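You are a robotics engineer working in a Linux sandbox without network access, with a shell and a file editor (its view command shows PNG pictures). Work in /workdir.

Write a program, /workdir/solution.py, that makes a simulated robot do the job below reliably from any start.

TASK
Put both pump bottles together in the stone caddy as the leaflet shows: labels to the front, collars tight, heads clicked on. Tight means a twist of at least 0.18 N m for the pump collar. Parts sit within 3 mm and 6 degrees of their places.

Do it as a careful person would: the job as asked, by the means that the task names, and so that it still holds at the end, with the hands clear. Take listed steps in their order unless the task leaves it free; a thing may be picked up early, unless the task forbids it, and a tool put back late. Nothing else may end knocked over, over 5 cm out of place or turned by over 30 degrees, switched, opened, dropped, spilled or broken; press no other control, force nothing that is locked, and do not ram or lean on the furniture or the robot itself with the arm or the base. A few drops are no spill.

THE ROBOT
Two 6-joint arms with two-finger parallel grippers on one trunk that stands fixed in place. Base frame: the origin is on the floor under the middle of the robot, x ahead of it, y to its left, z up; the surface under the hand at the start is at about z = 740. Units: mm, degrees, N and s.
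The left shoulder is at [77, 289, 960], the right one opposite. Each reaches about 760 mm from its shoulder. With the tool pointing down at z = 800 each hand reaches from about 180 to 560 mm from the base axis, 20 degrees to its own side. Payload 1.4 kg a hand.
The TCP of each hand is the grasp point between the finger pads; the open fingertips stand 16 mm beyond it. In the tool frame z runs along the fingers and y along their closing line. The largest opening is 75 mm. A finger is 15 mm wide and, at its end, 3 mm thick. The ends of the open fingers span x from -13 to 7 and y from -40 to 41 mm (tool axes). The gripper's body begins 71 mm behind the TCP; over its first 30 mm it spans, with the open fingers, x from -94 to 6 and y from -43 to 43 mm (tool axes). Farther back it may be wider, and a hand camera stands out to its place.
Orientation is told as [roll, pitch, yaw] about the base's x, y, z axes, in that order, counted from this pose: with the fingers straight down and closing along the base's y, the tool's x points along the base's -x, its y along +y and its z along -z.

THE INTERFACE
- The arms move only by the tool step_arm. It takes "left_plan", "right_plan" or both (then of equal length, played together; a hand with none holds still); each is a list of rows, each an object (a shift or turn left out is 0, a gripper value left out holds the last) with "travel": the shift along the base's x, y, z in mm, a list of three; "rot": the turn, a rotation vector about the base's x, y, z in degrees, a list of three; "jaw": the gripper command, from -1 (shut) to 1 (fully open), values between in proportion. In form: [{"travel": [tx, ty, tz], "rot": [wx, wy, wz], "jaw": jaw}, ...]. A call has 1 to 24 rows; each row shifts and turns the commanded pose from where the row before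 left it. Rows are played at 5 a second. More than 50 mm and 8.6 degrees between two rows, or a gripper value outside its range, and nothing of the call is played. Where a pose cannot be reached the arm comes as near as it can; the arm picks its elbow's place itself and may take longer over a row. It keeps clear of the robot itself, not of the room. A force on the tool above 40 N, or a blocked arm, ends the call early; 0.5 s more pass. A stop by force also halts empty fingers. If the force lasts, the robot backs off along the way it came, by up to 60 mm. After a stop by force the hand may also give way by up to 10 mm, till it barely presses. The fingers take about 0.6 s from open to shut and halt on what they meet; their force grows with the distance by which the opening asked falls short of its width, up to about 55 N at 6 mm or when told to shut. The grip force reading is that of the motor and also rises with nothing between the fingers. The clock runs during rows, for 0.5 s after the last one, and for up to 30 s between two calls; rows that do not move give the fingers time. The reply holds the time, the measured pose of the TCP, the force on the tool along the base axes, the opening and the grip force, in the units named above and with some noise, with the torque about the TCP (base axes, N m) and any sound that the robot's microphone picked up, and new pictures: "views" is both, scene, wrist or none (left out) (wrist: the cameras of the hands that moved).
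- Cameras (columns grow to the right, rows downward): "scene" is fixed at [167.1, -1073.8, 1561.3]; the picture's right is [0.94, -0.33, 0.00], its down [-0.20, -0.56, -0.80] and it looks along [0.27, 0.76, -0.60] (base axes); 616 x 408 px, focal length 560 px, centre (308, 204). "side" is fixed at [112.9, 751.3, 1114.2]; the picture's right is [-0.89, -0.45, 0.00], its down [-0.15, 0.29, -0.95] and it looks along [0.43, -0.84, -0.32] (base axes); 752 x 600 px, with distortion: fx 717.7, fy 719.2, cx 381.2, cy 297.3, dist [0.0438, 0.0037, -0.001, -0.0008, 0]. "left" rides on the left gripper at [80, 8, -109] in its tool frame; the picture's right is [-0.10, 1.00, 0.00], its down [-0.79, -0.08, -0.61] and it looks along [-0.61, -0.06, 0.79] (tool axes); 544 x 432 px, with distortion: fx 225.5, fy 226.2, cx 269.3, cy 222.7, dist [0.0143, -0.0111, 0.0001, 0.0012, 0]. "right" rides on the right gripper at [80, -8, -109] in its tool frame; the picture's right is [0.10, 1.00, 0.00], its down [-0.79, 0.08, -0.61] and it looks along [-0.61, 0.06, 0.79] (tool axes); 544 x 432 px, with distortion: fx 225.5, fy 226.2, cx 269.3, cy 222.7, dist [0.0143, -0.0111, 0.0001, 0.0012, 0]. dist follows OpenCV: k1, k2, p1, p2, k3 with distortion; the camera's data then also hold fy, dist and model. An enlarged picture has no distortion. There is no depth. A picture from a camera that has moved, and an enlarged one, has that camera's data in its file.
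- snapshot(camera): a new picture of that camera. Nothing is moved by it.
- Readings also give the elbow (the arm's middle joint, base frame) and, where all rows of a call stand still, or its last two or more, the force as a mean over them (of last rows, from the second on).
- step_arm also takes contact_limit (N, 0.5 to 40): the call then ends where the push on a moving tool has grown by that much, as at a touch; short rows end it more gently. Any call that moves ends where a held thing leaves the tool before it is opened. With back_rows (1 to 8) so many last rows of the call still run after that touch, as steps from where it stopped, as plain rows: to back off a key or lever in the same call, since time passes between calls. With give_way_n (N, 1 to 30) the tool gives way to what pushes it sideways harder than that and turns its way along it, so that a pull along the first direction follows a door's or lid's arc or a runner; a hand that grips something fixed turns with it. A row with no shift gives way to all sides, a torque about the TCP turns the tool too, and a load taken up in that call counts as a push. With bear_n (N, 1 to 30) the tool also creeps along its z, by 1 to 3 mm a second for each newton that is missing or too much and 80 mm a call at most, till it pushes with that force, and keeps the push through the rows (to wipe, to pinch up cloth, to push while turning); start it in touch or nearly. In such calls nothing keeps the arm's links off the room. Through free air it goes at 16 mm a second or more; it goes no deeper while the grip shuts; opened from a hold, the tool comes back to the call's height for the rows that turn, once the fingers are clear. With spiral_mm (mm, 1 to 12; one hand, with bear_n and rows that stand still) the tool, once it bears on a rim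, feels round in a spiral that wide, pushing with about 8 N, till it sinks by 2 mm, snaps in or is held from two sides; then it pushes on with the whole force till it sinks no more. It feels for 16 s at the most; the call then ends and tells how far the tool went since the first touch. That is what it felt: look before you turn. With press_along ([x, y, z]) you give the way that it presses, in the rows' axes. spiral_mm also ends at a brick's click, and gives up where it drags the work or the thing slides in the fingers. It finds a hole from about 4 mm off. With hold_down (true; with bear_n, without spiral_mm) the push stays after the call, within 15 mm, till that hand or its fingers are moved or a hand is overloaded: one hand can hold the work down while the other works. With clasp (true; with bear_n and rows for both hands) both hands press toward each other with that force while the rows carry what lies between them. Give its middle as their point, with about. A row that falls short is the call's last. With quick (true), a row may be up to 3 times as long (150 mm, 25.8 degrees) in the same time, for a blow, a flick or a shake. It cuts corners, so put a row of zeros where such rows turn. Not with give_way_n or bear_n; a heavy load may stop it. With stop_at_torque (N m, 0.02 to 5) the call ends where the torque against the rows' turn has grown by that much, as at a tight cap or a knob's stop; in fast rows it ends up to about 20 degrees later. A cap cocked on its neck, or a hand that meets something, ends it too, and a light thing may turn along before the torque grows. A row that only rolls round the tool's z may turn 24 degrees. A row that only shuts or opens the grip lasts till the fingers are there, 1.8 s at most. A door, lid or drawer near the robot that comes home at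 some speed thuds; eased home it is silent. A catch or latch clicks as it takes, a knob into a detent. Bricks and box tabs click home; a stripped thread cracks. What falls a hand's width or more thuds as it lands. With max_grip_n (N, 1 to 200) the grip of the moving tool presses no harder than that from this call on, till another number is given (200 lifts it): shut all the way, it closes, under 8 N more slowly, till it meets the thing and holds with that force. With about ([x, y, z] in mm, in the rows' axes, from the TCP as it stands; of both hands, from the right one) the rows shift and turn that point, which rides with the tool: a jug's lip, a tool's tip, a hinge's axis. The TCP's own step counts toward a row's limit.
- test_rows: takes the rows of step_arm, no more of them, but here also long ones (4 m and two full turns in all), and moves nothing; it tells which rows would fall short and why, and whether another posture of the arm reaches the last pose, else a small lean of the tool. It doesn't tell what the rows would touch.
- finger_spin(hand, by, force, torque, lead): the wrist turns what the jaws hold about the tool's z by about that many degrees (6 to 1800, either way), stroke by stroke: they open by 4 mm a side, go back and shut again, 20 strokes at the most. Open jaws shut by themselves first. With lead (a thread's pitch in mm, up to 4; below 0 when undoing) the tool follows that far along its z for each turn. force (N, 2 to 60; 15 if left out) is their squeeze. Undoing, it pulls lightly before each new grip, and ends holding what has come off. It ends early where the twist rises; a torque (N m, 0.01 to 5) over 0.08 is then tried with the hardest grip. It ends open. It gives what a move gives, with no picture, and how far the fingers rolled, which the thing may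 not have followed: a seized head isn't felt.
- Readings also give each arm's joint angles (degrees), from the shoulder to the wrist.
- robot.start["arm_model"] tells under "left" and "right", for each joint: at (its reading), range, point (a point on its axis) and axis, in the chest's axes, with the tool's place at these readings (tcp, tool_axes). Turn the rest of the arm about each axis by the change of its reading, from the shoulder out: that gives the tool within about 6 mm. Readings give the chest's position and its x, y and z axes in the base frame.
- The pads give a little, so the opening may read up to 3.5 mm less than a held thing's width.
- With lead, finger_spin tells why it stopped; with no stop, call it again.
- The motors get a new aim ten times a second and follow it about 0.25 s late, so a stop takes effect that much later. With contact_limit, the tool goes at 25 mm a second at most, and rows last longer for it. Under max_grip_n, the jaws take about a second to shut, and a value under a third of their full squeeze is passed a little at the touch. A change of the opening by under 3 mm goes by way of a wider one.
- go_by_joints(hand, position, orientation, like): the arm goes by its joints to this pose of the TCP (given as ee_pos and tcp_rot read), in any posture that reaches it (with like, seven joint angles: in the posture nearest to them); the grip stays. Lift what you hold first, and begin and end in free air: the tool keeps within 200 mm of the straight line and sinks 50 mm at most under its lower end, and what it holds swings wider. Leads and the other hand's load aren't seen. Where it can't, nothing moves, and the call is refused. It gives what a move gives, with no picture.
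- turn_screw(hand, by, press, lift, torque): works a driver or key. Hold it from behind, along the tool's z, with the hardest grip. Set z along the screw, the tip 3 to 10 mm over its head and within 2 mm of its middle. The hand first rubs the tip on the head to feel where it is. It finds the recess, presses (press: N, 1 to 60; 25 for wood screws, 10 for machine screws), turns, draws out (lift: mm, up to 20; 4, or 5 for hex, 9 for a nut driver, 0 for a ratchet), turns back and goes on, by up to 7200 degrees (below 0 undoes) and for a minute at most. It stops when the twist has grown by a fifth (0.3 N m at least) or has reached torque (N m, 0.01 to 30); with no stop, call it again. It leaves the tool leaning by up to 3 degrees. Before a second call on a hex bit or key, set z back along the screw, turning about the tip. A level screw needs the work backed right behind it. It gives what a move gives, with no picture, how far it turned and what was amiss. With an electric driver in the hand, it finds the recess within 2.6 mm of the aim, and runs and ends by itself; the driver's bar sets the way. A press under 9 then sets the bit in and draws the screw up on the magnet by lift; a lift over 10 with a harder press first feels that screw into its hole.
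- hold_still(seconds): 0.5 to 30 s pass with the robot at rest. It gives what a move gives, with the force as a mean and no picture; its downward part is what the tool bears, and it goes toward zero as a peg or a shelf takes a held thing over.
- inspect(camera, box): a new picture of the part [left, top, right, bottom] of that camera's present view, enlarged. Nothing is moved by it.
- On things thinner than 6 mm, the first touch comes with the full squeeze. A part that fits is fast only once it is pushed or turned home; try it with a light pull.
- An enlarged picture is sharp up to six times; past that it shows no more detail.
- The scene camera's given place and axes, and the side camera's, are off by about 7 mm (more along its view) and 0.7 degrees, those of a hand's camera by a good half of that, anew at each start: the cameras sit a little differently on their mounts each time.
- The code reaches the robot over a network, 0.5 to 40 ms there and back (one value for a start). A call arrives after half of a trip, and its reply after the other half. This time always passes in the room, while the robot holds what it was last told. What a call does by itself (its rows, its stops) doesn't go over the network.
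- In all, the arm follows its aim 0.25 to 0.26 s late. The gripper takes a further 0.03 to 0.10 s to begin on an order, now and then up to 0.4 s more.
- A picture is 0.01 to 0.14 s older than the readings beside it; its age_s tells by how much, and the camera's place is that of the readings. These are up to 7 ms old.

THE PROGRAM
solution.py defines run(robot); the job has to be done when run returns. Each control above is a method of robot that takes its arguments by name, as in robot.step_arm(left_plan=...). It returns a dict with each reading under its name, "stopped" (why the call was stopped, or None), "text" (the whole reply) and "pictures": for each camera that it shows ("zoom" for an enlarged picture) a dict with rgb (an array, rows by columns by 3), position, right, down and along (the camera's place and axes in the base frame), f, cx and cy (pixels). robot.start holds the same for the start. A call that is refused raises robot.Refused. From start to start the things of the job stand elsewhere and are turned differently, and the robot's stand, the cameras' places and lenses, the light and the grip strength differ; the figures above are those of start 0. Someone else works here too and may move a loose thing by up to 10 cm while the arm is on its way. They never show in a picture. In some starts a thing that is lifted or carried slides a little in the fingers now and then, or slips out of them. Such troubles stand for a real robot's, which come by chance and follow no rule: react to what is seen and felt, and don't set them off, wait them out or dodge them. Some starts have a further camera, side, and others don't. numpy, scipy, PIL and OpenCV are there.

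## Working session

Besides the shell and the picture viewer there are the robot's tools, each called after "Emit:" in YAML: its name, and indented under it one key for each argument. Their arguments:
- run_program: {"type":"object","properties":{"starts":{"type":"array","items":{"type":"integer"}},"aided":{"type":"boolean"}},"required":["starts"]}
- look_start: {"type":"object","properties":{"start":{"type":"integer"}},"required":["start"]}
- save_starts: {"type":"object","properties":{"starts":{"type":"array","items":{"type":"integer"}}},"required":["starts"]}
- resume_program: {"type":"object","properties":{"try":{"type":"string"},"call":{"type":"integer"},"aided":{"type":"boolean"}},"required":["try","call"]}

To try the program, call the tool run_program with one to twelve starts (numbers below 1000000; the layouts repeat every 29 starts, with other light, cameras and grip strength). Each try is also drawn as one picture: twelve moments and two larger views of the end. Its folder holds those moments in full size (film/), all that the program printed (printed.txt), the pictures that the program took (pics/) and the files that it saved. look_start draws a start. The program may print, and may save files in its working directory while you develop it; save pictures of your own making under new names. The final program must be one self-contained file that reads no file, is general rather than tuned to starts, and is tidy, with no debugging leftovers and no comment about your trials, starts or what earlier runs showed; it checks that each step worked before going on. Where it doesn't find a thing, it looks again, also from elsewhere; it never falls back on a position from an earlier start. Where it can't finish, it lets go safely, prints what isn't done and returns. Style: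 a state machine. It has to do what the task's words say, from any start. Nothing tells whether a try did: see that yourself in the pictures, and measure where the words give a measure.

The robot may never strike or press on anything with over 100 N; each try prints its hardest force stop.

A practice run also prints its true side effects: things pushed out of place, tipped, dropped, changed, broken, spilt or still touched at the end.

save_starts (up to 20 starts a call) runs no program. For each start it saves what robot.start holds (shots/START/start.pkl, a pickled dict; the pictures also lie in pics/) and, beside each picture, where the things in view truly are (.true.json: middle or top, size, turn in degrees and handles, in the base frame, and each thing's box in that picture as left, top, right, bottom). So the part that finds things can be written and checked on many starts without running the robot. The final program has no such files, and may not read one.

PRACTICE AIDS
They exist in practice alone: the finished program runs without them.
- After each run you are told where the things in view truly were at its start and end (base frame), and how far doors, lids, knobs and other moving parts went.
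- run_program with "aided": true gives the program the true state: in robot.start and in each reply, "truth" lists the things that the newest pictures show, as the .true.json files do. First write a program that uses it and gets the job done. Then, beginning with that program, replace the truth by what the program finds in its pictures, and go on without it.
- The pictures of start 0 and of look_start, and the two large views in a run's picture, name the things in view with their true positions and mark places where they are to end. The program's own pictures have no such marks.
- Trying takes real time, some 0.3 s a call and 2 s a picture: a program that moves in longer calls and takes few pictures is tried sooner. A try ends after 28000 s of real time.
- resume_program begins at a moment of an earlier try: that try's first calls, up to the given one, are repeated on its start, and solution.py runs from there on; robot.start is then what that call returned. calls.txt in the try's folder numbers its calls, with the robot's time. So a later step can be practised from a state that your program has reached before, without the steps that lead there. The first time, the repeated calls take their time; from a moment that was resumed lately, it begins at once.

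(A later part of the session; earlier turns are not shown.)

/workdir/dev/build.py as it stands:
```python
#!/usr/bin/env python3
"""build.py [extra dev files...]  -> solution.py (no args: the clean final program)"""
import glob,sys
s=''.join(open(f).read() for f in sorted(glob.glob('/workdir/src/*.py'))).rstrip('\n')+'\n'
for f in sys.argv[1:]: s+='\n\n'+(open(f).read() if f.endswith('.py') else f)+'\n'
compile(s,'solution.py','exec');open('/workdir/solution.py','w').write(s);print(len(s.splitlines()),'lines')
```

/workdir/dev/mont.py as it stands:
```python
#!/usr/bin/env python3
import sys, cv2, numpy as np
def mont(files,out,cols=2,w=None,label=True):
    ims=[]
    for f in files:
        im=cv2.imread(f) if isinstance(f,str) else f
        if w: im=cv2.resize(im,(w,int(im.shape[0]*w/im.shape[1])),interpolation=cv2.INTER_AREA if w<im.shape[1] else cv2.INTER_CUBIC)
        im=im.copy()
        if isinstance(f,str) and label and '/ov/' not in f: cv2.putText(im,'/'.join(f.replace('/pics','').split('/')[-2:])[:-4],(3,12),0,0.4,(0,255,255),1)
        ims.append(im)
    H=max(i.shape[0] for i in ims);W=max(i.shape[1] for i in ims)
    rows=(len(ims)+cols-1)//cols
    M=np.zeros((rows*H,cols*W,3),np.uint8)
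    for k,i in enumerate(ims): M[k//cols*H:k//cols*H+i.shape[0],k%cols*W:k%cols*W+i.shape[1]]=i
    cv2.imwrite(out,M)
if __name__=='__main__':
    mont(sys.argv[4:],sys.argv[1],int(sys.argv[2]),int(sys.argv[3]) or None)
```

```bash
cd /workdir; mkdir -p old/v18; cp src/*.py old/v18/; python dev/build.py; cp solution.py old/solution_v18.py; grep -E "FAULT|MOVE collar|SETBACK|SEAT" runs/062_start290032/log.txt | cut -c1-200 | sed -n 1,45p; cat tmp/snaps.py; ls dev
```

```text
2796 lines
[156 t135 c48] FAULT ['amber', 0.6] at [500.9 -43.3 865.4]
[156 t135 c48] SETBACK carry the left arm was stopped: the held thing left the tool (injected)
[229 t197 c61] SEAT green [-0.6 -0.5  0.1 -0.2 -0.1  0.2] tilt 0.2 False
[309 t306 c82] SEAT amber [ 0.3  0.2  0.5 -0.1 -0.3  0.4] tilt 0.33 False
[337 t340 c86] SEAT barrel [ -0.3  -0.3  13.9   0.4   0.5 149.9] tilt 0.47 False
[365 t376 c90] SEAT barrel [ -0.6  -0.1  13.9   0.7   0.3 160.3] tilt 0.5 False
[390 t405 c102] SEAT spring [  0.    0.   82.    0.    0.  150.1] tilt 0.0 False
[417 t440 c114] SEAT spring [ 0.   0.  82.   0.   0.  79.9] tilt 0.0 False
[445 t475 c117] SEAT piston [  0.   -0.2 108.    0.1  -0.2 159.6] tilt 0.15 False
[473 t503 c119] SEAT piston [ -0.3   0.  108.1   0.2  -0.6  70.6] tilt 0.55 False
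[473 t503 c120] MOVE collar amber right hold 0 cost 0.53 final True lean 12.0 from [401. -16. 755.] to [ 447. -119.] pick [41. 49. 84. 37. 10. 41.]
[485 t520 c121] FAULT ['collar', 0.6] at [495.9 -33.3 963.1]
[485 t520 c121] SETBACK carry the right arm was stopped: the held thing left the tool (injected)
[501 t524 c125] MOVE collar amber left hold 0 cost 0.96 final True lean 42.0 from [425.  63. 754.] to [ 447. -119.] pick [-21.  48.  93.  37.  42.  84.]
[531 t563 c127] SEAT collar [  0.    0.1 101.8   0.    0.2 160.6] tilt 0.12 False
[588 t678 c129] SEAT collar [  0.3   0.2  95.6   0.5  -0.3 161.2] tilt 0.43 True
[588 t678 c129] MOVE collar green right hold 0 cost 0.56 final True lean 12.0 from [481. -38. 755.] to [ 425. -221.] pick [33. 60. 63. 44.  1. -2.]
[599 t688 c132] MOVE collar green right hold 0 cost 3.68 final True lean -23.19 from [473. -40. 797.] to [ 425. -220.] pick [34. 58. 60. 50.  1. -0.]
[609 t703 c132] SETBACK insert the right hand was held back
[622 t705 c133] MOVE collar green right hold 0 cost 3.39 final True lean -21.76 from [ 431. -209.  944.] to [ 426. -221.] pick [ -1.  22.  95.  63. -24.  94.]
[628 t711 c134] SETBACK insert the right hand was held back
[641 t713 c136] MOVE collar green right hold 0 cost 3.32 final True lean -21.47 from [ 431. -202.  946.] to [ 426. -221.] pick [ -2.  22.  97.  61. -28.  93.]
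[681 t762 c139] SETBACK insert the collar does not go in
[694 t764 c141] MOVE collar green right hold 0 cost 0.55 final False lean -19.2 from [ 432. -215.  947.] to [ 372. -326.] pick [ -1.  24.  90.  68. -20.  92.]
[703 t778 c142] MOVE collar green right hold 0 cost 0.71 final True lean 6.0 from [ 369. -326.  755.] to [ 425. -220.] pick [ -6.  29. 122.  24.   6.  47.]
[707 t782 c142] SETBACK approach the collar is not where it was
[728 t794 c151] MOVE collar green right hold 1 cost 4.69 final False lean 102.0 from [ 367. -326.  761.] to [355. -14.] pick [ -5.  42. 100.  48.  -3.  -6.]
[750 t823 c152] MOVE collar green right hold 0 cost 2.62 final True lean 84.0 from [374.  -4. 761.] to [ 425. -222.] pick [43. 64. 56. 65. -0. 14.]
[754 t826 c152] SETBACK approach the collar is not where it was
[770 t829 c155] MOVE collar green left hold 0 cost 3.14 final True lean 84.0 from [373.  -5. 761.] to [ 424. -222.] pick [-26.  57.  83.  44.  33. -58.]
[785 t851 c156] SETBACK insert the piston is not seen where it should be
[795 t854 c157] MOVE collar green left hold 0 cost 0.0 final False lean 82.31 from [ 423. -221.  949.] to [353.  13.] pick [-58.  41.  94. -33. -18.  -0.]
[806 t866 c157] SETBACK set_down the collar did not stay where it was put
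[826 t869 c161] MOVE collar green left hold 0 cost 5.48 final True lean 90.0 from [377.  12. 760.] to [ 424. -222.] pick [-26.  66.  63.  64.  31. -27.]
[840 t887 c161] SETBACK insert the piston is not seen where it should be
[850 t890 c162] MOVE collar green left hold 0 cost 0.0 final False lean 88.05 from [ 426. -221.  952.] to [353.  13.] pick [-56.  43.  98. -45. -11.   1.]
[861 t903 c163] SETBACK set_down the collar did not stay where it was put
[878 t906 c171] MOVE collar green right hold 0 cost 4.08 final False lean 120.0 from [375.  12. 761.] to [ 373. -347.] pick [46. 55. 71. 51. 11. 43.]
[897 t940 c173] MOVE collar green right hold 0 cost 4.45 final False lean 138.0 from [ 389. -346.  761.] to [340. -20.] pick [-19.  25. 155. -46. -25.  -1.]
[916 t963 c175] MOVE collar green right hold 0 cost 2.67 final True lean 84.0 from [349.   0. 761.] to [ 424. -223.] pick [51. 60. 64. 61.  7. -6.]
[920 t967 c175] SETBACK approach the collar is not where it was
[933 t970 c177] MOVE collar green left hold 0 cost 2.59 final True lean 90.0 from [349.   4. 761.] to [ 424. -223.] pick [-30.  51.  88.  48.  22. -78.]
[948 t992 c178] SETBACK insert the piston is not seen where it should be
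[958 t994 c179] MOVE collar green left hold 0 cost 0.0 final False lean 90.62 from [ 423. -223.  953.] to [353.  13.] pick [-58.  44.  98. -48. -17.   2.]
[969 t1009 c180] SETBACK set_down the collar did not stay where it was put
from dev.ld import *
import sys
run=sys.argv[1];lo,hi=int(sys.argv[2]),int(sys.argv[3])
snaps=[int(l.split()[0]) for l in open(f'runs/{run}/calls.txt') if 'snapshot' in l]
ims=[]
for n in [n for n in snaps if lo<=n<=hi][:12]:
    im=cv2.resize(cv2.imread(picfile(run,n)+'.png'),(400,310));cv2.putText(im,str(n),(3,20),0,.7,(0,255,255),2);ims.append(im)
while len(ims)%4: ims.append(0*ims[0])
cv2.imwrite('tmp/a.png',np.vstack([np.hstack(ims[k:k+4]) for k in range(0,len(ims),4)]))
B
L
R
aid.py
build.py
errs.py
fake.py
fault.py
faults.json
layouts.py
ld.py
lg.py
lib.py
lint.py
mon.sh
mont.py
ov.sh
ovs.py
params.json
params.py
shapefit.py
springs.py
state.py
sub.py
survey.py
t.py
t1.py
top.py
trace.py
truecam.py
truecam2.py
wrap.py
yaw.py
```

```bash
cd /workdir; awk -F'[][ ]' '$2>=588 && $2<=612' runs/062_start290032/log.txt | cut -c1-230; cat dev/ov.sh; cat dev/L
```

```text
[588 t678 c129]     right 5 rows [ 0.2 -0.5 69.9]  -> [ 448.7 -112.4  937.4] F [-2.5 -0.7 -1.2] T [0.03, 0.02, 0.05] gap 55.3 0.0  right joints allow a turn about the tool's z of: [70.0, -20.0]
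[588 t678 c129] SEAT collar [  0.3   0.2  95.6   0.5  -0.3 161.2] tilt 0.43 True
[588 t678 c129] == choose
[588 t678 c129] MOVE collar green right hold 0 cost 0.56 final True lean 12.0 from [481. -38. 755.] to [ 425. -221.] pick [33. 60. 63. 44.  1. -2.]
[588 t678 c129] == approach
[589 t682 c129]     right 13 rows [  29.    82.8 -135.7]  -> [477.4 -29.4 805.4] F [-7.1 -5.  -0.5] T [0.04, 0.01, 0.06] gap 55.3 0.0  right joints allow a turn about the tool's z of: [120.0, -120.0]
[590 t682 c130]   fit 503 right collar m0.74 s1.00 x8 step [-1.3  5.1 -0.7  0.1 -0.  -0.6] scale 6.3
[590 t682 c130]        collar at [478.2 -35.7 754.7] tilt 0.0 yaw 27.2 TRUE d=[ 3.2 -5.7 -0.3] tilt 180 yaw 46.0
[591 t683 c130]     right 2 rows [ -3.5   3.5 -13.8]  -> [474.8 -26.  791. ] F [-1.  -0.4  1.5] T [0.01, 0.01, 0.02] gap 55.3 0.1  right joints allow a turn about the tool's z of: [120.0, -120.0]
[592 t684 c130]     right 3 rows [ -0.3   0.2 -25.6]  -> [474.  -25.7 765.4] F [-0.6 -0.6  2.5] T [-0.04, 0.1, 0.02] gap 55.3 0.1  right joints allow a turn about the tool's z of: [120.0, -120.0]
[593 t684 c130]   fit 504 right collar m0.60 s1.00 x6 step [ 1.4  0.1  0.8 -0.   0.1 -0.3] scale 7.1
[593 t684 c130]        collar at [478.9 -35.  754.7] tilt 0.0 yaw 27.0 TRUE d=[ 3.9 -5.  -0.3] tilt 180 yaw 46.0
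[594 t685 c130]     right 1 rows [ 1.2  0.7 -2.6]  -> [474.6 -25.1 763. ] F [-5.8 -4.4  0. ] T [0.01, 0.0, -0.01] gap 55.3 0.0  right joints allow a turn about the tool's z of: [120.0, -120.0]
[595 t686 c130]     right 1 rows [ 0.3 -0.  -0.3]  -> [474.7 -24.7 761.8] F [-2.6 -2.3  1.8] T [0.0, 0.0, -0.01] gap 55.3 0.1  right joints allow a turn about the tool's z of: [120.0, -120.0]
[595 t686 c130] == grasp
[596 t687 c130]     right 1 rows [0 0 0] {'max_grip_n': 30} -> [475.4 -24.6 761. ] F [-0.6 -0.6  0.1] T [0.0, -0.01, -0.01] gap 40.5 26.2  right joints allow a turn about the tool's z of: [120.0, -120.0]
[597 t688 c130]     right 4 rows [ 0.4  0.  38.9]  -> [474.8 -25.7 797. ] F [ 2.9  0.8 -0.4] T [0.0, -0.03, -0.03] gap 40.5 26.2  right joints allow a turn about the tool's z of: [120.0, -120.0]
[598 t688 c130]   fit 505 right collar m0.60 s0.66 x3 step [ 2.4  1.6  1.5  1.2 -2.9  0.1] scale 6.5
[599 t688 c130]   fit 506 right collar m0.64 s0.65 x2 step [-0.4 -0.6 -1.  -4.3 10.1 -0. ] scale 6.4
[599 t688 c130]   fit 507 right collar m0.73 s0.68 x1 step [-0.4  0.5 -0.8 -1.5  9.7  0. ] scale 6.4
[599 t688 c130]   fit 508 right collar m0.78 s0.67 x0 step [2.5 0.8 0.9 0.8 1.4 0.2] scale 6.5
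[599 t688 c130]   fit 509 right collar m0.80 s0.69 x1 step [ 3.1  1.   2.9  2.7 -4.3  0.2] scale 6.5
[599 t688 c130]   fit 510 right collar m0.79 s0.69 x4 step [-0.9  0.3  8.4  1.9 10.3  0.3] scale 6.5
[599 t688 c130]   fit 511 right collar m0.77 s0.67 x3 step [-0.3  0.8  7.6  4.4  0.5  0.5] scale 6.5
[599 t688 c131]   fit 512 right collar m0.68 s0.66 x1 step [ 2.   1.4  1.5  1.3 -1.6  0.4] scale 6.5
[599 t688 c131]   fit 513 right collar m0.63 s0.66 x2 step [ 3.9  1.6  1.5  2.3 -9.3 -0.7] scale 6.4
[599 t688 c131]   fit 514 right collar m0.58 s0.67 x3 step [  3.4   2.    2.7   2.6 -14.   -0.7] scale 6.4
[599 t688 c131]   fit 515 right collar m0.63 s0.66 x3 step [  2.9  -0.6   1.4  -1.4 -15.3  -0.2] scale 6.4
[599 t688 c131]   fit 516 right collar m0.68 s0.60 x10 step [  3.5   0.5   4.6   3.4 -28.7  -0.2] scale 6.4
[599 t688 c131]   fit 517 right collar m0.54 s0.65 x7 step [-9.3 -1.1  1.3 -2.  24.4  0.1] scale 6.3
[599 t688 c131]   fit 518 right collar m0.57 s0.67 x9 step [-10.3  -2.8   0.3  -5.3  24.5   0.2] scale 6.3
[599 t688 c131]   fit 519 right collar m0.58 s0.65 x3 step [-7.  -2.4 -1.7 -3.  10.5 -0.2] scale 6.3
[599 t688 c131]   fit 520 right collar m0.60 s0.68 x1 step [-2.2  0.4  2.2 -0.7  6.1  0.2] scale 6.2
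[599 t688 c132]   fit 521 right collar m0.79 s0.69 x4 step [-0.9  0.3  8.4  1.9 10.3  0.3] scale 6.5
[599 t688 c132]   fit 522 right collar m0.79 s0.69 x4 step [-0.9  0.3  8.4  1.9 10.3  0.3] scale 6.5
[599 t688 c132]        collar at [473.2 -39.9 797.5] tilt 35.0 yaw 26.6 TRUE d=[-0.8 -9.9  6.5] tilt 180 yaw 46.0
[599 t688 c132] == carry
[599 t688 c132] MOVE collar green right hold 0 cost 3.68 final True lean -23.19 from [473. -40. 797.] to [ 425. -220.] pick [34. 58. 60. 50.  1. -0.]
[599 t688 c132] == carry
[600 t696 c132]     right 24 rows [  -7.2 -166.4  134.5]  -> [ 470.1 -192.4  933.5] F [ 2.2 -0.4 -0.7] T [-0.05, -0.06, 0.02] gap 40.5 25.7  right joints allow a turn about the tool's z of: [30.0, -210.0]
[601 t697 c132]     right 3 rows [-34.1 -22.6  -1.3]  -> [ 434.7 -215.4  930.6] F [2.5 0.3 0. ] T [-0.07, 0.04, 0.05] gap 40.5 25.5  right joints allow a turn about the tool's z of: [20.0, -220.0]
[602 t697 c132]   fit 523 right collar m0.80 s0.43 x0 step [-0.4 -0.2 -0.3 -0.6  1.5 -0.2] scale 8.0
[602 t697 c132]        collar at [ 437.  -221.8  937.3] tilt 1.9 yaw -101.6 TRUE d=[ 1.  -7.8  7.3] tilt 145 yaw -82.0
[602 t697 c132] == insert
[603 t698 c132]     right 2 rows [-9.6  1.9 -2.6]  -> [ 426.  -213.   929.8] F [ 6.8 -0.6 -0.8] T [0.04, -0.01, 0.03] gap 40.5 25.5  right joints allow a turn about the tool's z of: [20.0, -220.0]
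[604 t698 c132]   fit 524 right green m0.00 s0.00 x0 step [0. 0. 0. 0. 0. 0.] scale 5.1
[604 t698 c132]   fit 525 right piston m0.00 s0.00 x0 step [0. 0. 0. 0. 0. 0.] scale 7.2
[604 t698 c132]   fit 526 right collar m0.74 s0.42 x0 step [-0.  -0.2 -0.1 -0.3  0.3  0. ] scale 10.2
[604 t698 c132]        collar at [ 428.1 -219.   936.3] tilt 1.1 yaw -101.8 TRUE d=[ 1.1 -6.   7.3] tilt 147 yaw -83.0
[604 t698 c132]   fit 527 right barrel m0.00 s0.00 x0 step [0. 0. 0. 0. 0. 0.] scale 5.4
[605 t699 c132]     right 1 rows [-0.5 -0.1 -3.7]  -> [ 425.4 -212.9  926.2] F [ 2.5 -0.9  0.7] T [0.04, 0.0, 0.01] gap 40.5 26.0  right joints allow a turn about the tool's z of: [20.0, -220.0]
[606 t700 c132]     right 1 rows [-0.4 -0.1 -0.5]  -> [ 424.1 -213.2  925.7] F [ 2.3 -0.3  1. ] T [0.02, 0.0, 0.01] gap 40.5 25.6  right joints allow a turn about the tool's z of: [20.0, -220.0]
[607 t700 c132]     right 1 rows [ 0.2  0.  -0.3]  -> [ 423.6 -213.1  925.3] F [2.6 0.1 0. ] T [0.01, 0.04, 0.03] gap 40.5 25.7  right joints allow a turn about the tool's z of: [20.0, -220.0]
[608 t701 c132]     right 1 rows [ 0.4 -0.  -0.2]  -> [ 423.6 -213.1  925.3] F [2.2 0.  0.7] T [0.03, -0.03, 0.02] gap 40.5 25.8  right joints allow a turn about the tool's z of: [20.0, -220.0]
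[609 t703 c132]     right 3 rows [  0.2   0.1 -31.1]  -> [ 426.2 -204.6  905.5] F [-1.8 -0.7  7.4] T [0.02, 0.01, 0.01] gap 40.5 30.5  right joints allow a turn about the tool's z of: [20.0, -220.0]
[609 t703 c132] SETBACK insert the right hand was held back
[609 t703 c132] == recover
[611 t704 c132]     right 1 rows [0 0 0]  -> [ 426.  -202.4  906.9] F [ 1.8  0.4 -0.2] T [0.08, -0.02, 0.02] gap 40.4 29.4  right joints allow a turn about the tool's z of: [20.0, -220.0]
[612 t705 c132]     right 3 rows [ 1.2  2.  33.7]  -> [ 428.3 -203.3  937.5] F [ 0.1  0.1 -2.1] T [0.03, -0.03, 0.02] gap 40.4 29.5  right joints allow a turn about the tool's z of: [20.0, -220.0]
#!/bin/bash
# ov.sh dir cols width n1 n2 ...
d=$1;c=$2;w=$3;shift 3;f=();for n in "$@"; do f+=($(printf "$d/ov/%03d.jpg" $((10#$n)))); done
python /workdir/dev/mont.py /workdir/tmp/a.png $c $w "${f[@]}"
#!/bin/bash
# L run_start [regex] : compact log
sed -E 's/(left|right) joints allow a turn about the tool.s z of: \[[^]]*\]//; s/stops so far: [0-9]+, the hardest at [0-9]+ N//; s/ +/ /g' /workdir/runs/$1/log.txt | grep -E "${2:-.}" | cut -c1-${W:-210}
```

```bash
cd /workdir; W=170 dev/L 062_start290032 "^\[(48[5-9]|49[0-9]|50[01]) " | grep -E "collar|KNOWN" | head -30; echo; W=260 dev/L 062_start290034 "FAULT|MOVE|SETBACK" | head -20; W=200 dev/L 062_start290034 "piston at" | head -20
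```

```text
[485 t520 c121] FAULT ['collar', 0.6] at [495.9 -33.3 963.1]
[498 t524 c123] blob scene grey [480. -27.] 159 [('collar', 1203, 0), ('head', 1135, 0)]
[498 t524 c123] rough collar m0.59 s0.70 r1
[501 t524 c123] blob right grey [482. -39.] 1425 [('collar', 1643, 0), ('head', 1124, 0)]
[501 t524 c124] rough collar m0.83 s0.75 r1
[501 t524 c124] fit 463 right collar m0.63 s0.76 x1 step [ 0.1 0.1 1.5 -0.1 0. -1.6] scale 5.2
[501 t524 c124] collar at [480.7 -38.4 754.7] tilt 0.0 yaw 27.9 TRUE d=[ 5.7 -8.4 -0.3] tilt 180 yaw 46.0
[501 t524 c124] KNOWN {} lea[821 -57]t3 cad[ 436 -169]t3 sta[ 572 -373]t3 hea[354 204]t3 col[424 62]t3 hea[329 90]t3 col[480 -38]t1
[501 t524 c125] MOVE collar amber left hold 0 cost 0.96 final True lean 42.0 from [425. 63. 754.] to [ 447. -119.] pick [-21. 48. 93. 37. 42. 84.]

[64 t34 c25] MOVE spring green right hold 0 cost 2.08 final False lean 42.0 from [ 667. -140. 753.] to [ 449. -509.] pick [15. 66. 60. 14. 1. 3.]
[86 t61 c30] MOVE green green left hold 0 cost 1.59 final False lean 66.0 from [675. 196. 794.] to [409. 31.] pick [ -9. 48. 94. -27. 2. -4.]
[99 t81 c31] FAULT ['green', 0.65] at [431.7 -50.4 995.2]
[99 t81 c31] SETBACK carry the left arm was stopped: the held thing left the tool (injected)
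[152 t132 c39] MOVE green green right hold 0 cost 3.15 final True lean 72.0 from [ 360. -222. 765.] to [ 573. -143.] pick [-12. 48. 100. 64. -17. 88.]
[194 t184 c43] MOVE amber amber right hold 0 cost 0.17 final True lean 36.0 from [498. 78. 794.] to [537. -45.] pick [ 38. 53. 62. 32. -13. -18.]
[227 t214 c46] MOVE barrel green right hold 0 cost 0.65 final True lean 60.0 from [ 434. -181. 751.] to [ 573. -143.] pick [ -1. 60. 73. 62. -20. 57.]
[255 t246 c50] MOVE barrel amber right hold 0 cost 2.43 final False lean 126.0 from [ 613. -448. 751.] to [ 394. -488.] pick [-13. 65. 62. 16. 19. 23.]
[273 t267 c51] MOVE barrel amber right hold 0 cost 1.09 final True lean 72.0 from [ 429. -447. 752.] to [537. -45.] pick [ -6. 59. 72. 60. 12. -53.]
[304 t300 c55] MOVE spring green right hold 0 cost 0.19 final True lean 30.0 from [ 486. -349. 753.] to [ 573. -144.] pick [-11. 39. 105. 20. -24. -50.]
[334 t331 c67] MOVE spring amber right hold 0 cost 0.2 final True lean 30.0 from [ 450. -508. 753.] to [537. -46.] pick [-23. 38. 107. 13. 19. 38.]
[360 t368 c78] MOVE piston green right hold 0 cost 0.61 final True lean 30.0 from [ 369. -406. 764.] to [ 573. -144.] pick [-25. 20. 133. 12. -25. -54.]
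[14 t3 c8] piston at [ 369.3 -411.5 764. ] tilt 0.0 yaw 1.3 TRUE d=[ 4.3 -9.5 -0. ] tilt 0 yaw 44.0
[15 t3 c8] piston at [ 411.9 -228. 764. ] tilt 0.0 yaw 59.4 TRUE d=[ 3.9 -9. -0. ] tilt 0 yaw -96.0
[28 t3 c11] piston at [ 366.4 -405.6 764. ] tilt 0.0 yaw 2.2 TRUE d=[ 1.4 -3.6 0. ] tilt 0 yaw 44.0
[29 t3 c11] piston at [ 409.8 -221.5 764.1] tilt 0.0 yaw 59.0 TRUE d=[ 1.8 -2.5 0.1] tilt 0 yaw -96.0
[44 t18 c13] piston at [ 367.1 -406.1 764.1] tilt 0.0 yaw 2.9 TRUE d=[ 2.1 -4.1 0.1] tilt 0 yaw 44.0
[45 t18 c13] piston at [ 410.2 -222. 764. ] tilt 0.0 yaw 60.3 TRUE d=[ 2.2 -3. 0. ] tilt 0 yaw -96.0
[362 t380 c79] piston at [ 370.7 -407.2 764.1] tilt 0.0 yaw 3.3 TRUE d=[ 5.7 -5.2 0.1] tilt 0 yaw 44.0
[365 t383 c79] piston at [ 370.7 -406.9 764.1] tilt 0.1 yaw 3.9 TRUE d=[ 5.7 -4.9 0.1] tilt 0 yaw 44.0
[369 t386 c79] piston at [ 371.2 -406.1 803.1] tilt 0.8 yaw 4.1 TRUE d=[ 6.2 -4.1 0.1] tilt 0 yaw 45.0
[371 t390 c79] piston at [ 574.3 -142.3 910.1] tilt 1.2 yaw -7.9 TRUE d=[ 8.3 -4.3 -0.9] tilt 0 yaw 32.0
[373 t390 c79] piston at [ 574.1 -142.7 905.8] tilt 1.3 yaw -8.9 TRUE d=[ 8.1 -2.7 -0.2] tilt 0 yaw 31.0
[376 t392 c79] piston at [ 574.6 -143.2 898.2] tilt 0.3 yaw -9.1 TRUE d=[ 8.6 -3.2 0.2] tilt 1 yaw 31.0
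[377 t392 c79] piston at [ 572.4 -143.6 899. ] tilt 0.2 yaw -9.2 TRUE d=[ 6.4 -3.6 1. ] tilt 1 yaw 31.0
[378 t392 c79] piston at [ 572.2 -143.4 898.9] tilt 0.2 yaw -9.6 TRUE d=[ 6.2 -3.4 0.9] tilt 1 yaw 31.0
[389 t404 c80] piston at [ 574.5 -143.8 879.7] tilt 0.4 yaw -9.5 TRUE d=[ 5.5 -3.8 -0.3] tilt 0 yaw 31.0
[389 t404 c80] piston at [ 574.4 -144. 880.1] tilt 0.1 yaw -9.4 TRUE d=[ 5.4 -4. 0.1] tilt 0 yaw 31.0
[389 t404 c80] piston at [ 574.4 -144. 880.2] tilt 0.1 yaw -10.1 TRUE d=[ 5.4 -4. 0.2] tilt 0 yaw 31.0
```

```bash
cd /workdir; W=300 dev/L 062_start290038 "FAULT|MOVE|SETBACK|green|KNOWN" | sed -n 1,60p | cut -c1-200 | tail -42; W=200 dev/L 062_start290041 "FAULT|MOVE piston|SETBACK|piston at" | tail -32
```

```text
[106 t78 c28] fit 72 left green m0.91 s0.86 x1 step [ 2.8 1.8 1.6 0.7 -1.8 -0.9] scale 2.8
[106 t78 c28] green at [552.6 159.3 832.3] tilt 1.3 yaw -71.2 TRUE d=[-2.4 3.3 1.3] tilt 1 yaw -71.0
[109 t83 c28] FAULT ['green', 0.5] at [ 604.1 -40.8 1040.2]
[109 t83 c28] SETBACK carry the left arm was stopped: the held thing left the tool (injected)
[117 t87 c28] blob side green [725. -20.] 2146 [('green', 4269, 90)]
[117 t87 c28] rough green m0.69 s0.85 r5
[118 t87 c28] fit 75 side green m0.73 s0.86 x14 step [-27.2 -4.5 7.7 -2.4 34. 11.2] scale 3.4
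[118 t87 c29] fit 76 side green m0.38 s0.80 x7 step [-21.2 -6.9 2.7 -1.8 25.2 8. ] scale 3.4
[118 t87 c29] fit 77 side green m0.39 s0.76 x8 step [-19.8 -3. 3.7 1.7 24.7 12.6] scale 3.4
[118 t87 c29] fit 78 side green m0.70 s0.89 x3 step [-11.5 -16. 4.8 -7.6 12.2 1.5] scale 3.4
[118 t87 c29] fit 79 side green m0.76 s0.82 x11 step [-10.7 -9. -3.1 -0.1 15.8 -28. ] scale 3.4
[118 t87 c29] fit 80 side green m0.61 s0.84 x9 step [-15.9 20. 6.8 16.6 21.7 -10.9] scale 3.4
[118 t87 c29] fit 81 side green m0.84 s0.85 x4 step [ 13.1 -8.6 3.4 -3.7 -8.3 -16.3] scale 3.4
[118 t87 c30] fit 82 side green m0.84 s0.82 x4 step [ 11.8 -1.4 -0.8 5.4 -5.1 -16.8] scale 3.4
[118 t87 c30] fit 83 side green m0.77 s0.81 x11 step [ 3.2 23.1 2.9 26.7 5.1 -16.4] scale 3.4
[118 t87 c30] fit 84 side green m0.85 s0.83 x5 step [-15.5 -13.6 6.2 -3.9 18. 7.3] scale 3.4
[118 t87 c30] fit 85 side green m0.86 s0.81 x8 step [-26. -12.2 1.4 7.8 21.2 6.2] scale 3.4
[118 t87 c30] fit 86 side green m0.77 s0.82 x14 step [-17.8 20.6 5.7 30.6 18. 9.6] scale 3.4
[118 t87 c30] fit 87 side green m0.78 s0.82 x6 step [ 3.9 -19.1 4.2 -7.9 -0.4 19.7] scale 3.4
[118 t87 c31] fit 88 side green m0.84 s0.82 x6 step [ -0.5 -14.6 -4.3 4.7 0.3 20. ] scale 3.4
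[118 t87 c31] fit 89 side green m0.69 s0.82 x8 step [-3.6 5.3 -2.6 15.1 2. 22.8] scale 3.4
[118 t87 c31] fit 90 side green m0.71 s0.89 x6 step [ 18.5 -12.1 5.8 -2.4 -22.1 -2. ] scale 3.4
[118 t87 c31] fit 91 side green m0.69 s0.88 x4 step [ 16.8 0.7 1.3 4.6 -19.2 -4.8] scale 3.4
[118 t87 c31] fit 92 side green m0.66 s0.87 x3 step [ 12.1 3.4 1.8 7.3 -16.4 -1.9] scale 3.4
[118 t87 c31] fit 93 side green m0.86 s0.83 x1 step [ -5.1 -14. 3.4 -7.2 3.9 2.3] scale 3.4
[118 t87 c32] fit 94 side green m0.82 s0.81 x3 step [-14.8 -6.8 -1.9 6.9 7. 5.2] scale 3.4
[118 t87 c32] fit 95 side green m0.83 s0.82 x9 step [-0.8 21.8 2.9 29. 0.5 1.3] scale 3.4
[118 t87 c32] fit 96 side green m0.84 s0.83 x5 step [ 14.1 -17.4 5.9 -10.9 -15.9 4.2] scale 3.4
[118 t87 c32] fit 97 side green m0.79 s0.81 x2 step [ 10.5 -8.3 -0.9 0.4 -11.8 2. ] scale 3.4
[118 t87 c32] fit 98 side green m0.66 s0.81 x3 step [ 6.6 4.5 -0.4 13. -8.5 0.9] scale 3.4
[118 t87 c33] fit 99 side green m0.35 s0.86 x10 step [ 32.9 6.2 11.1 2.4 -28.8 1.1] scale 3.4
[118 t87 c33] fit 100 side green m0.70 s0.81 x12 step [ 28.6 -15.1 6.1 -6.3 -30.8 10.3] scale 3.4
[118 t87 c33] fit 101 side green m0.67 s0.82 x10 step [ 25.4 -5.4 -0. 5.6 -28.4 8.9] scale 3.4
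[118 t87 c33] fit 102 side green m0.86 s0.83 x1 step [ -5.1 -14. 3.4 -7.2 3.9 2.3] scale 3.4
[118 t87 c33] fit 103 side green m0.86 s0.83 x1 step [ -5.1 -14. 3.4 -7.2 3.9 2.3] scale 3.4
[118 t87 c33] green at [678.4 -74.5 761.6] tilt 87.7 yaw 38.8 TRUE d=[ 27.4 29.5 -10.4] tilt 90 yaw 51.0
[121 t87 c34] blob scene green [ 658. -114.] 768 [('green', 4270, 0)]
[121 t87 c34] rough green m0.20 s1.00 r1
[126 t87 c35] fit 105 scene green m0.19 s1.00 x8 step [-17.8 -13.1 3. -0.7 0.8 1.4] scale 2.3
[127 t87 c35] KNOWN {'green': 1} lea[ 887 -153]t3 cad[ 512 -135]t3 sta[ 621 -364]t3 bar[ 367 -392]t3 bar[ 504 -426]t3 hea[576 289]t3 pis[ 627 -186]t3 pis[ 410 -158]t3 spr[ 597 -107]t3 spr[ 361 -124]t3
[131 t102 c35] blob right green [651. -95.] 6544 [('green', 6970, 90)]
[131 t102 c35] rough green m0.65 s1.00 r2
[57 t29 c20] piston at [ 655.7 -310.7 764. ] tilt 0.0 yaw 70.8 TRUE d=[ 6.7 -2.7 0. ] tilt 0 yaw 20.0
[74 t54 c26] FAULT ['green', 0.6] at [686.9 -37.5 967.7]
[74 t54 c26] SETBACK carry the left arm was stopped: the held thing left the tool (injected)
[313 t328 c73] MOVE piston green right hold 0 cost 0.4 final True lean 12.0 from [ 364. -239. 764.] to [ 490. -215.] pick [ 11. 22. 127. 20. 4. 27.]
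[315 t338 c73] piston at [ 364.7 -238.8 764.1] tilt 0.0 yaw 38.8 TRUE d=[ 1.7 -1.8 0.1] tilt 0 yaw -159.0
[318 t341 c73] piston at [ 364.8 -238.8 764.1] tilt 0.0 yaw 39.0 TRUE d=[ 1.8 -1.8 0.1] tilt 0 yaw -159.0
[322 t344 c73] piston at [ 365.7 -237.8 801.8] tilt 0.5 yaw 38.8 TRUE d=[ 3.7 -0.8 -0.2] tilt 0 yaw -159.0
[325 t348 c73] FAULT ['piston', 0.9] at [ 478.2 -216.8 914.1]
[325 t348 c73] SETBACK carry the right arm was stopped: the held thing left the tool (injected)
[380 t431 c87] MOVE piston green right hold 0 cost 1.01 final True lean 36.0 from [ 652. -308. 764.] to [ 490. -215.] pick [ -3. 59. 67. 18. -9. -10.]
[383 t440 c88] piston at [ 653. -307.2 763.9] tilt 0.0 yaw 70.9 TRUE d=[ 4. 0.8 -0.1] tilt 0 yaw 20.0
[386 t442 c88] piston at [ 653.2 -307.3 763.9] tilt 0.0 yaw 70.7 TRUE d=[ 4.2 0.7 -0.1] tilt 0 yaw 20.0
[390 t446 c88] piston at [ 654.6 -306.4 799.8] tilt 2.3 yaw 71.0 TRUE d=[ 5.6 -0.4 -0.2] tilt 0 yaw 20.0
[392 t449 c88] piston at [ 495.7 -215.7 912.6] tilt 2.5 yaw 2.3 TRUE d=[ 3.7 -3.7 -2.4] tilt 0 yaw -49.0
[394 t450 c88] piston at [ 492.9 -214.5 908.1] tilt 0.2 yaw 1.9 TRUE d=[ 3.9 -4.5 -2.9] tilt 3 yaw -50.0
[400 t454 c88] piston at [ 491.2 -215.7 896.1] tilt 0.4 yaw 1.5 TRUE d=[ 4.2 -4.7 -2.9] tilt 3 yaw -50.0
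[406 t461 c89] piston at [ 492.1 -215.9 892.8] tilt 0.5 yaw 1.8 TRUE d=[ 4.1 -4.9 -3.2] tilt 3 yaw -50.0
[413 t470 c89] piston at [ 493.1 -214.7 893.2] tilt 0.4 yaw 1.7 TRUE d=[ 4.1 -4.7 -3.8] tilt 3 yaw -50.0
[418 t477 c90] piston at [ 493.1 -214.1 893.8] tilt 1.0 yaw 1.8 TRUE d=[ 4.1 -4.1 -3.2] tilt 3 yaw -50.0
[424 t485 c90] piston at [ 493. -215.7 892.2] tilt 0.9 yaw 1.4 TRUE d=[ 4. -4.7 -2.8] tilt 2 yaw -51.0
[429 t494 c90] SETBACK insert the piston does not go in
[440 t496 c91] piston at [ 494.5 -215.3 910.3] tilt 3.6 yaw 2.2 TRUE d=[ 3.5 -2.3 -0.7] tilt 3 yaw -50.0
[440 t496 c91] MOVE piston green right hold 0 cost 0.11 final True lean 36.95 from [ 495. -215. 910.] to [ 490. -215.] pick [18. 32. 77. 62. 31. 76.]
[442 t499 c91] piston at [ 491.4 -213.7 911.5] tilt 0.8 yaw 2.1 TRUE d=[ 3.4 -1.7 -0.5] tilt 0 yaw -51.0
[444 t499 c91] piston at [ 491.9 -215. 907.6] tilt 0.8 yaw 2.2 TRUE d=[ 2.9 -3. -1.4] tilt 1 yaw -51.0
[447 t501 c92] piston at [ 493.3 -215.9 898.9] tilt 0.5 yaw 1.6 TRUE d=[ 3.3 -2.9 -1.1] tilt 1 yaw -51.0
[448 t501 c92] piston at [ 492.2 -213.7 900.4] tilt 0.2 yaw 1.6 TRUE d=[ 2.2 -0.7 0.4] tilt 1 yaw -51.0
[457 t512 c92] piston at [ 492.2 -215.8 880.3] tilt 0.7 yaw 2.0 TRUE d=[1.2 0.2 0.3] tilt 0 yaw -51.0
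[457 t512 c92] piston at [ 492.4 -216. 880.1] tilt 0.7 yaw 2.5 TRUE d=[1.4 0. 0.1] tilt 0 yaw -51.0
[580 t735 c135] piston at [ 442.2 -181.9 764. ] tilt 0.0 yaw 29.9 TRUE d=[-12.8 37.1 -32. ] tilt 0 yaw -157.0
[580 t735 c137] MOVE piston amber right hold 1 cost 1.86 final True lean 36.0 from [ 442. -182. 764.] to [ 488. -112.] pick [ 26. 31. 113. 20. 31. 64.]
[583 t741 c137] SETBACK approach the piston is not where it was
```

```bash
cd /workdir; for d in runs/0[3-6]*; do f=$d/printed.txt; [ -f $f ] || continue; if grep -qE "Both pump|Not done" $f; then n=$((n+1)); s=$(grep -E "left the tool;|slipped|left the hand" $f | sed -E 's/Setback in ([a-z_]+):.*/\1/' | tr '\n' ' '); if [ -n "$s" ]; then k=""; [ -f $d/log.txt ] && k=$(grep -E "MOVE|SETBACK.*(left the tool;|slipped)" $d/log.txt | grep -B1 SETBACK | grep MOVE | awk '{print $5}' | tr '\n' ' '); echo "$d [$s] [$k] $(tail -1 $f | cut -c1-30)"; fi; fi; done; echo total $n
```

```text
runs/032_start1004 [carry ] [stand ] Not done: the stand is not bac
runs/034_start105 [carry ] [stand ] Both pump bottles are put toge
runs/034_start73 [carry ] [barrel ] Both pump bottles are put toge
runs/035_start1004 [carry ] [spring ] Not done: the collar is not in
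runs/039_start140 [carry ] [barrel ] Both pump bottles are put toge
runs/039_start144 [carry ] [stand ] Both pump bottles are put toge
runs/039_start145 [carry ] [piston ] Both pump bottles are put toge
runs/041_start2019 [carry ] [] Not done: the stand is not bac
runs/041_start2020 [carry ] [] Both pump bottles are put toge
runs/043_start2222 [carry ] [green ] Not done: the barrel is not in
runs/043_start2227 [grasp ] [barrel ] Both pump bottles are put toge
runs/045_start1016 [carry ] [stand ] Not done: the bottle is not in
runs/047_start3006 [set_down ] [amber ] Both pump bottles are put toge
runs/049_start4010 [carry ] [head ] Both pump bottles are put toge
runs/050_start4020 [carry ] [] Both pump bottles are put toge
runs/051_start4029 [carry ] [barrel ] Both pump bottles are put toge
runs/052_start4058 [grasp ] [barrel ] Both pump bottles are put toge
runs/053_start5019 [carry ] [barrel ] Both pump bottles are put toge
runs/053_start5030 [carry ] [piston ] Both pump bottles are put toge
runs/057_start6007 [carry ] [barrel ] Both pump bottles are put toge
runs/057_start7043 [carry ] [barrel ] Both pump bottles are put toge
runs/057_start7046 [grasp ] [stand ] Both pump bottles are put toge
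runs/059_start7020 [carry ] [collar ] Both pump bottles are put toge
runs/059_start7031 [grasp ] [barrel ] Both pump bottles are put toge
runs/060_start290015 [carry ] [] Both pump bottles are put toge
runs/060_start290021 [set_down ] [] Not done: the bottle is not in
runs/062_start290021 [carry ] [piston ] Both pump bottles are put toge
runs/062_start290031 [carry ] [piston ] Both pump bottles are put toge
total 256
```

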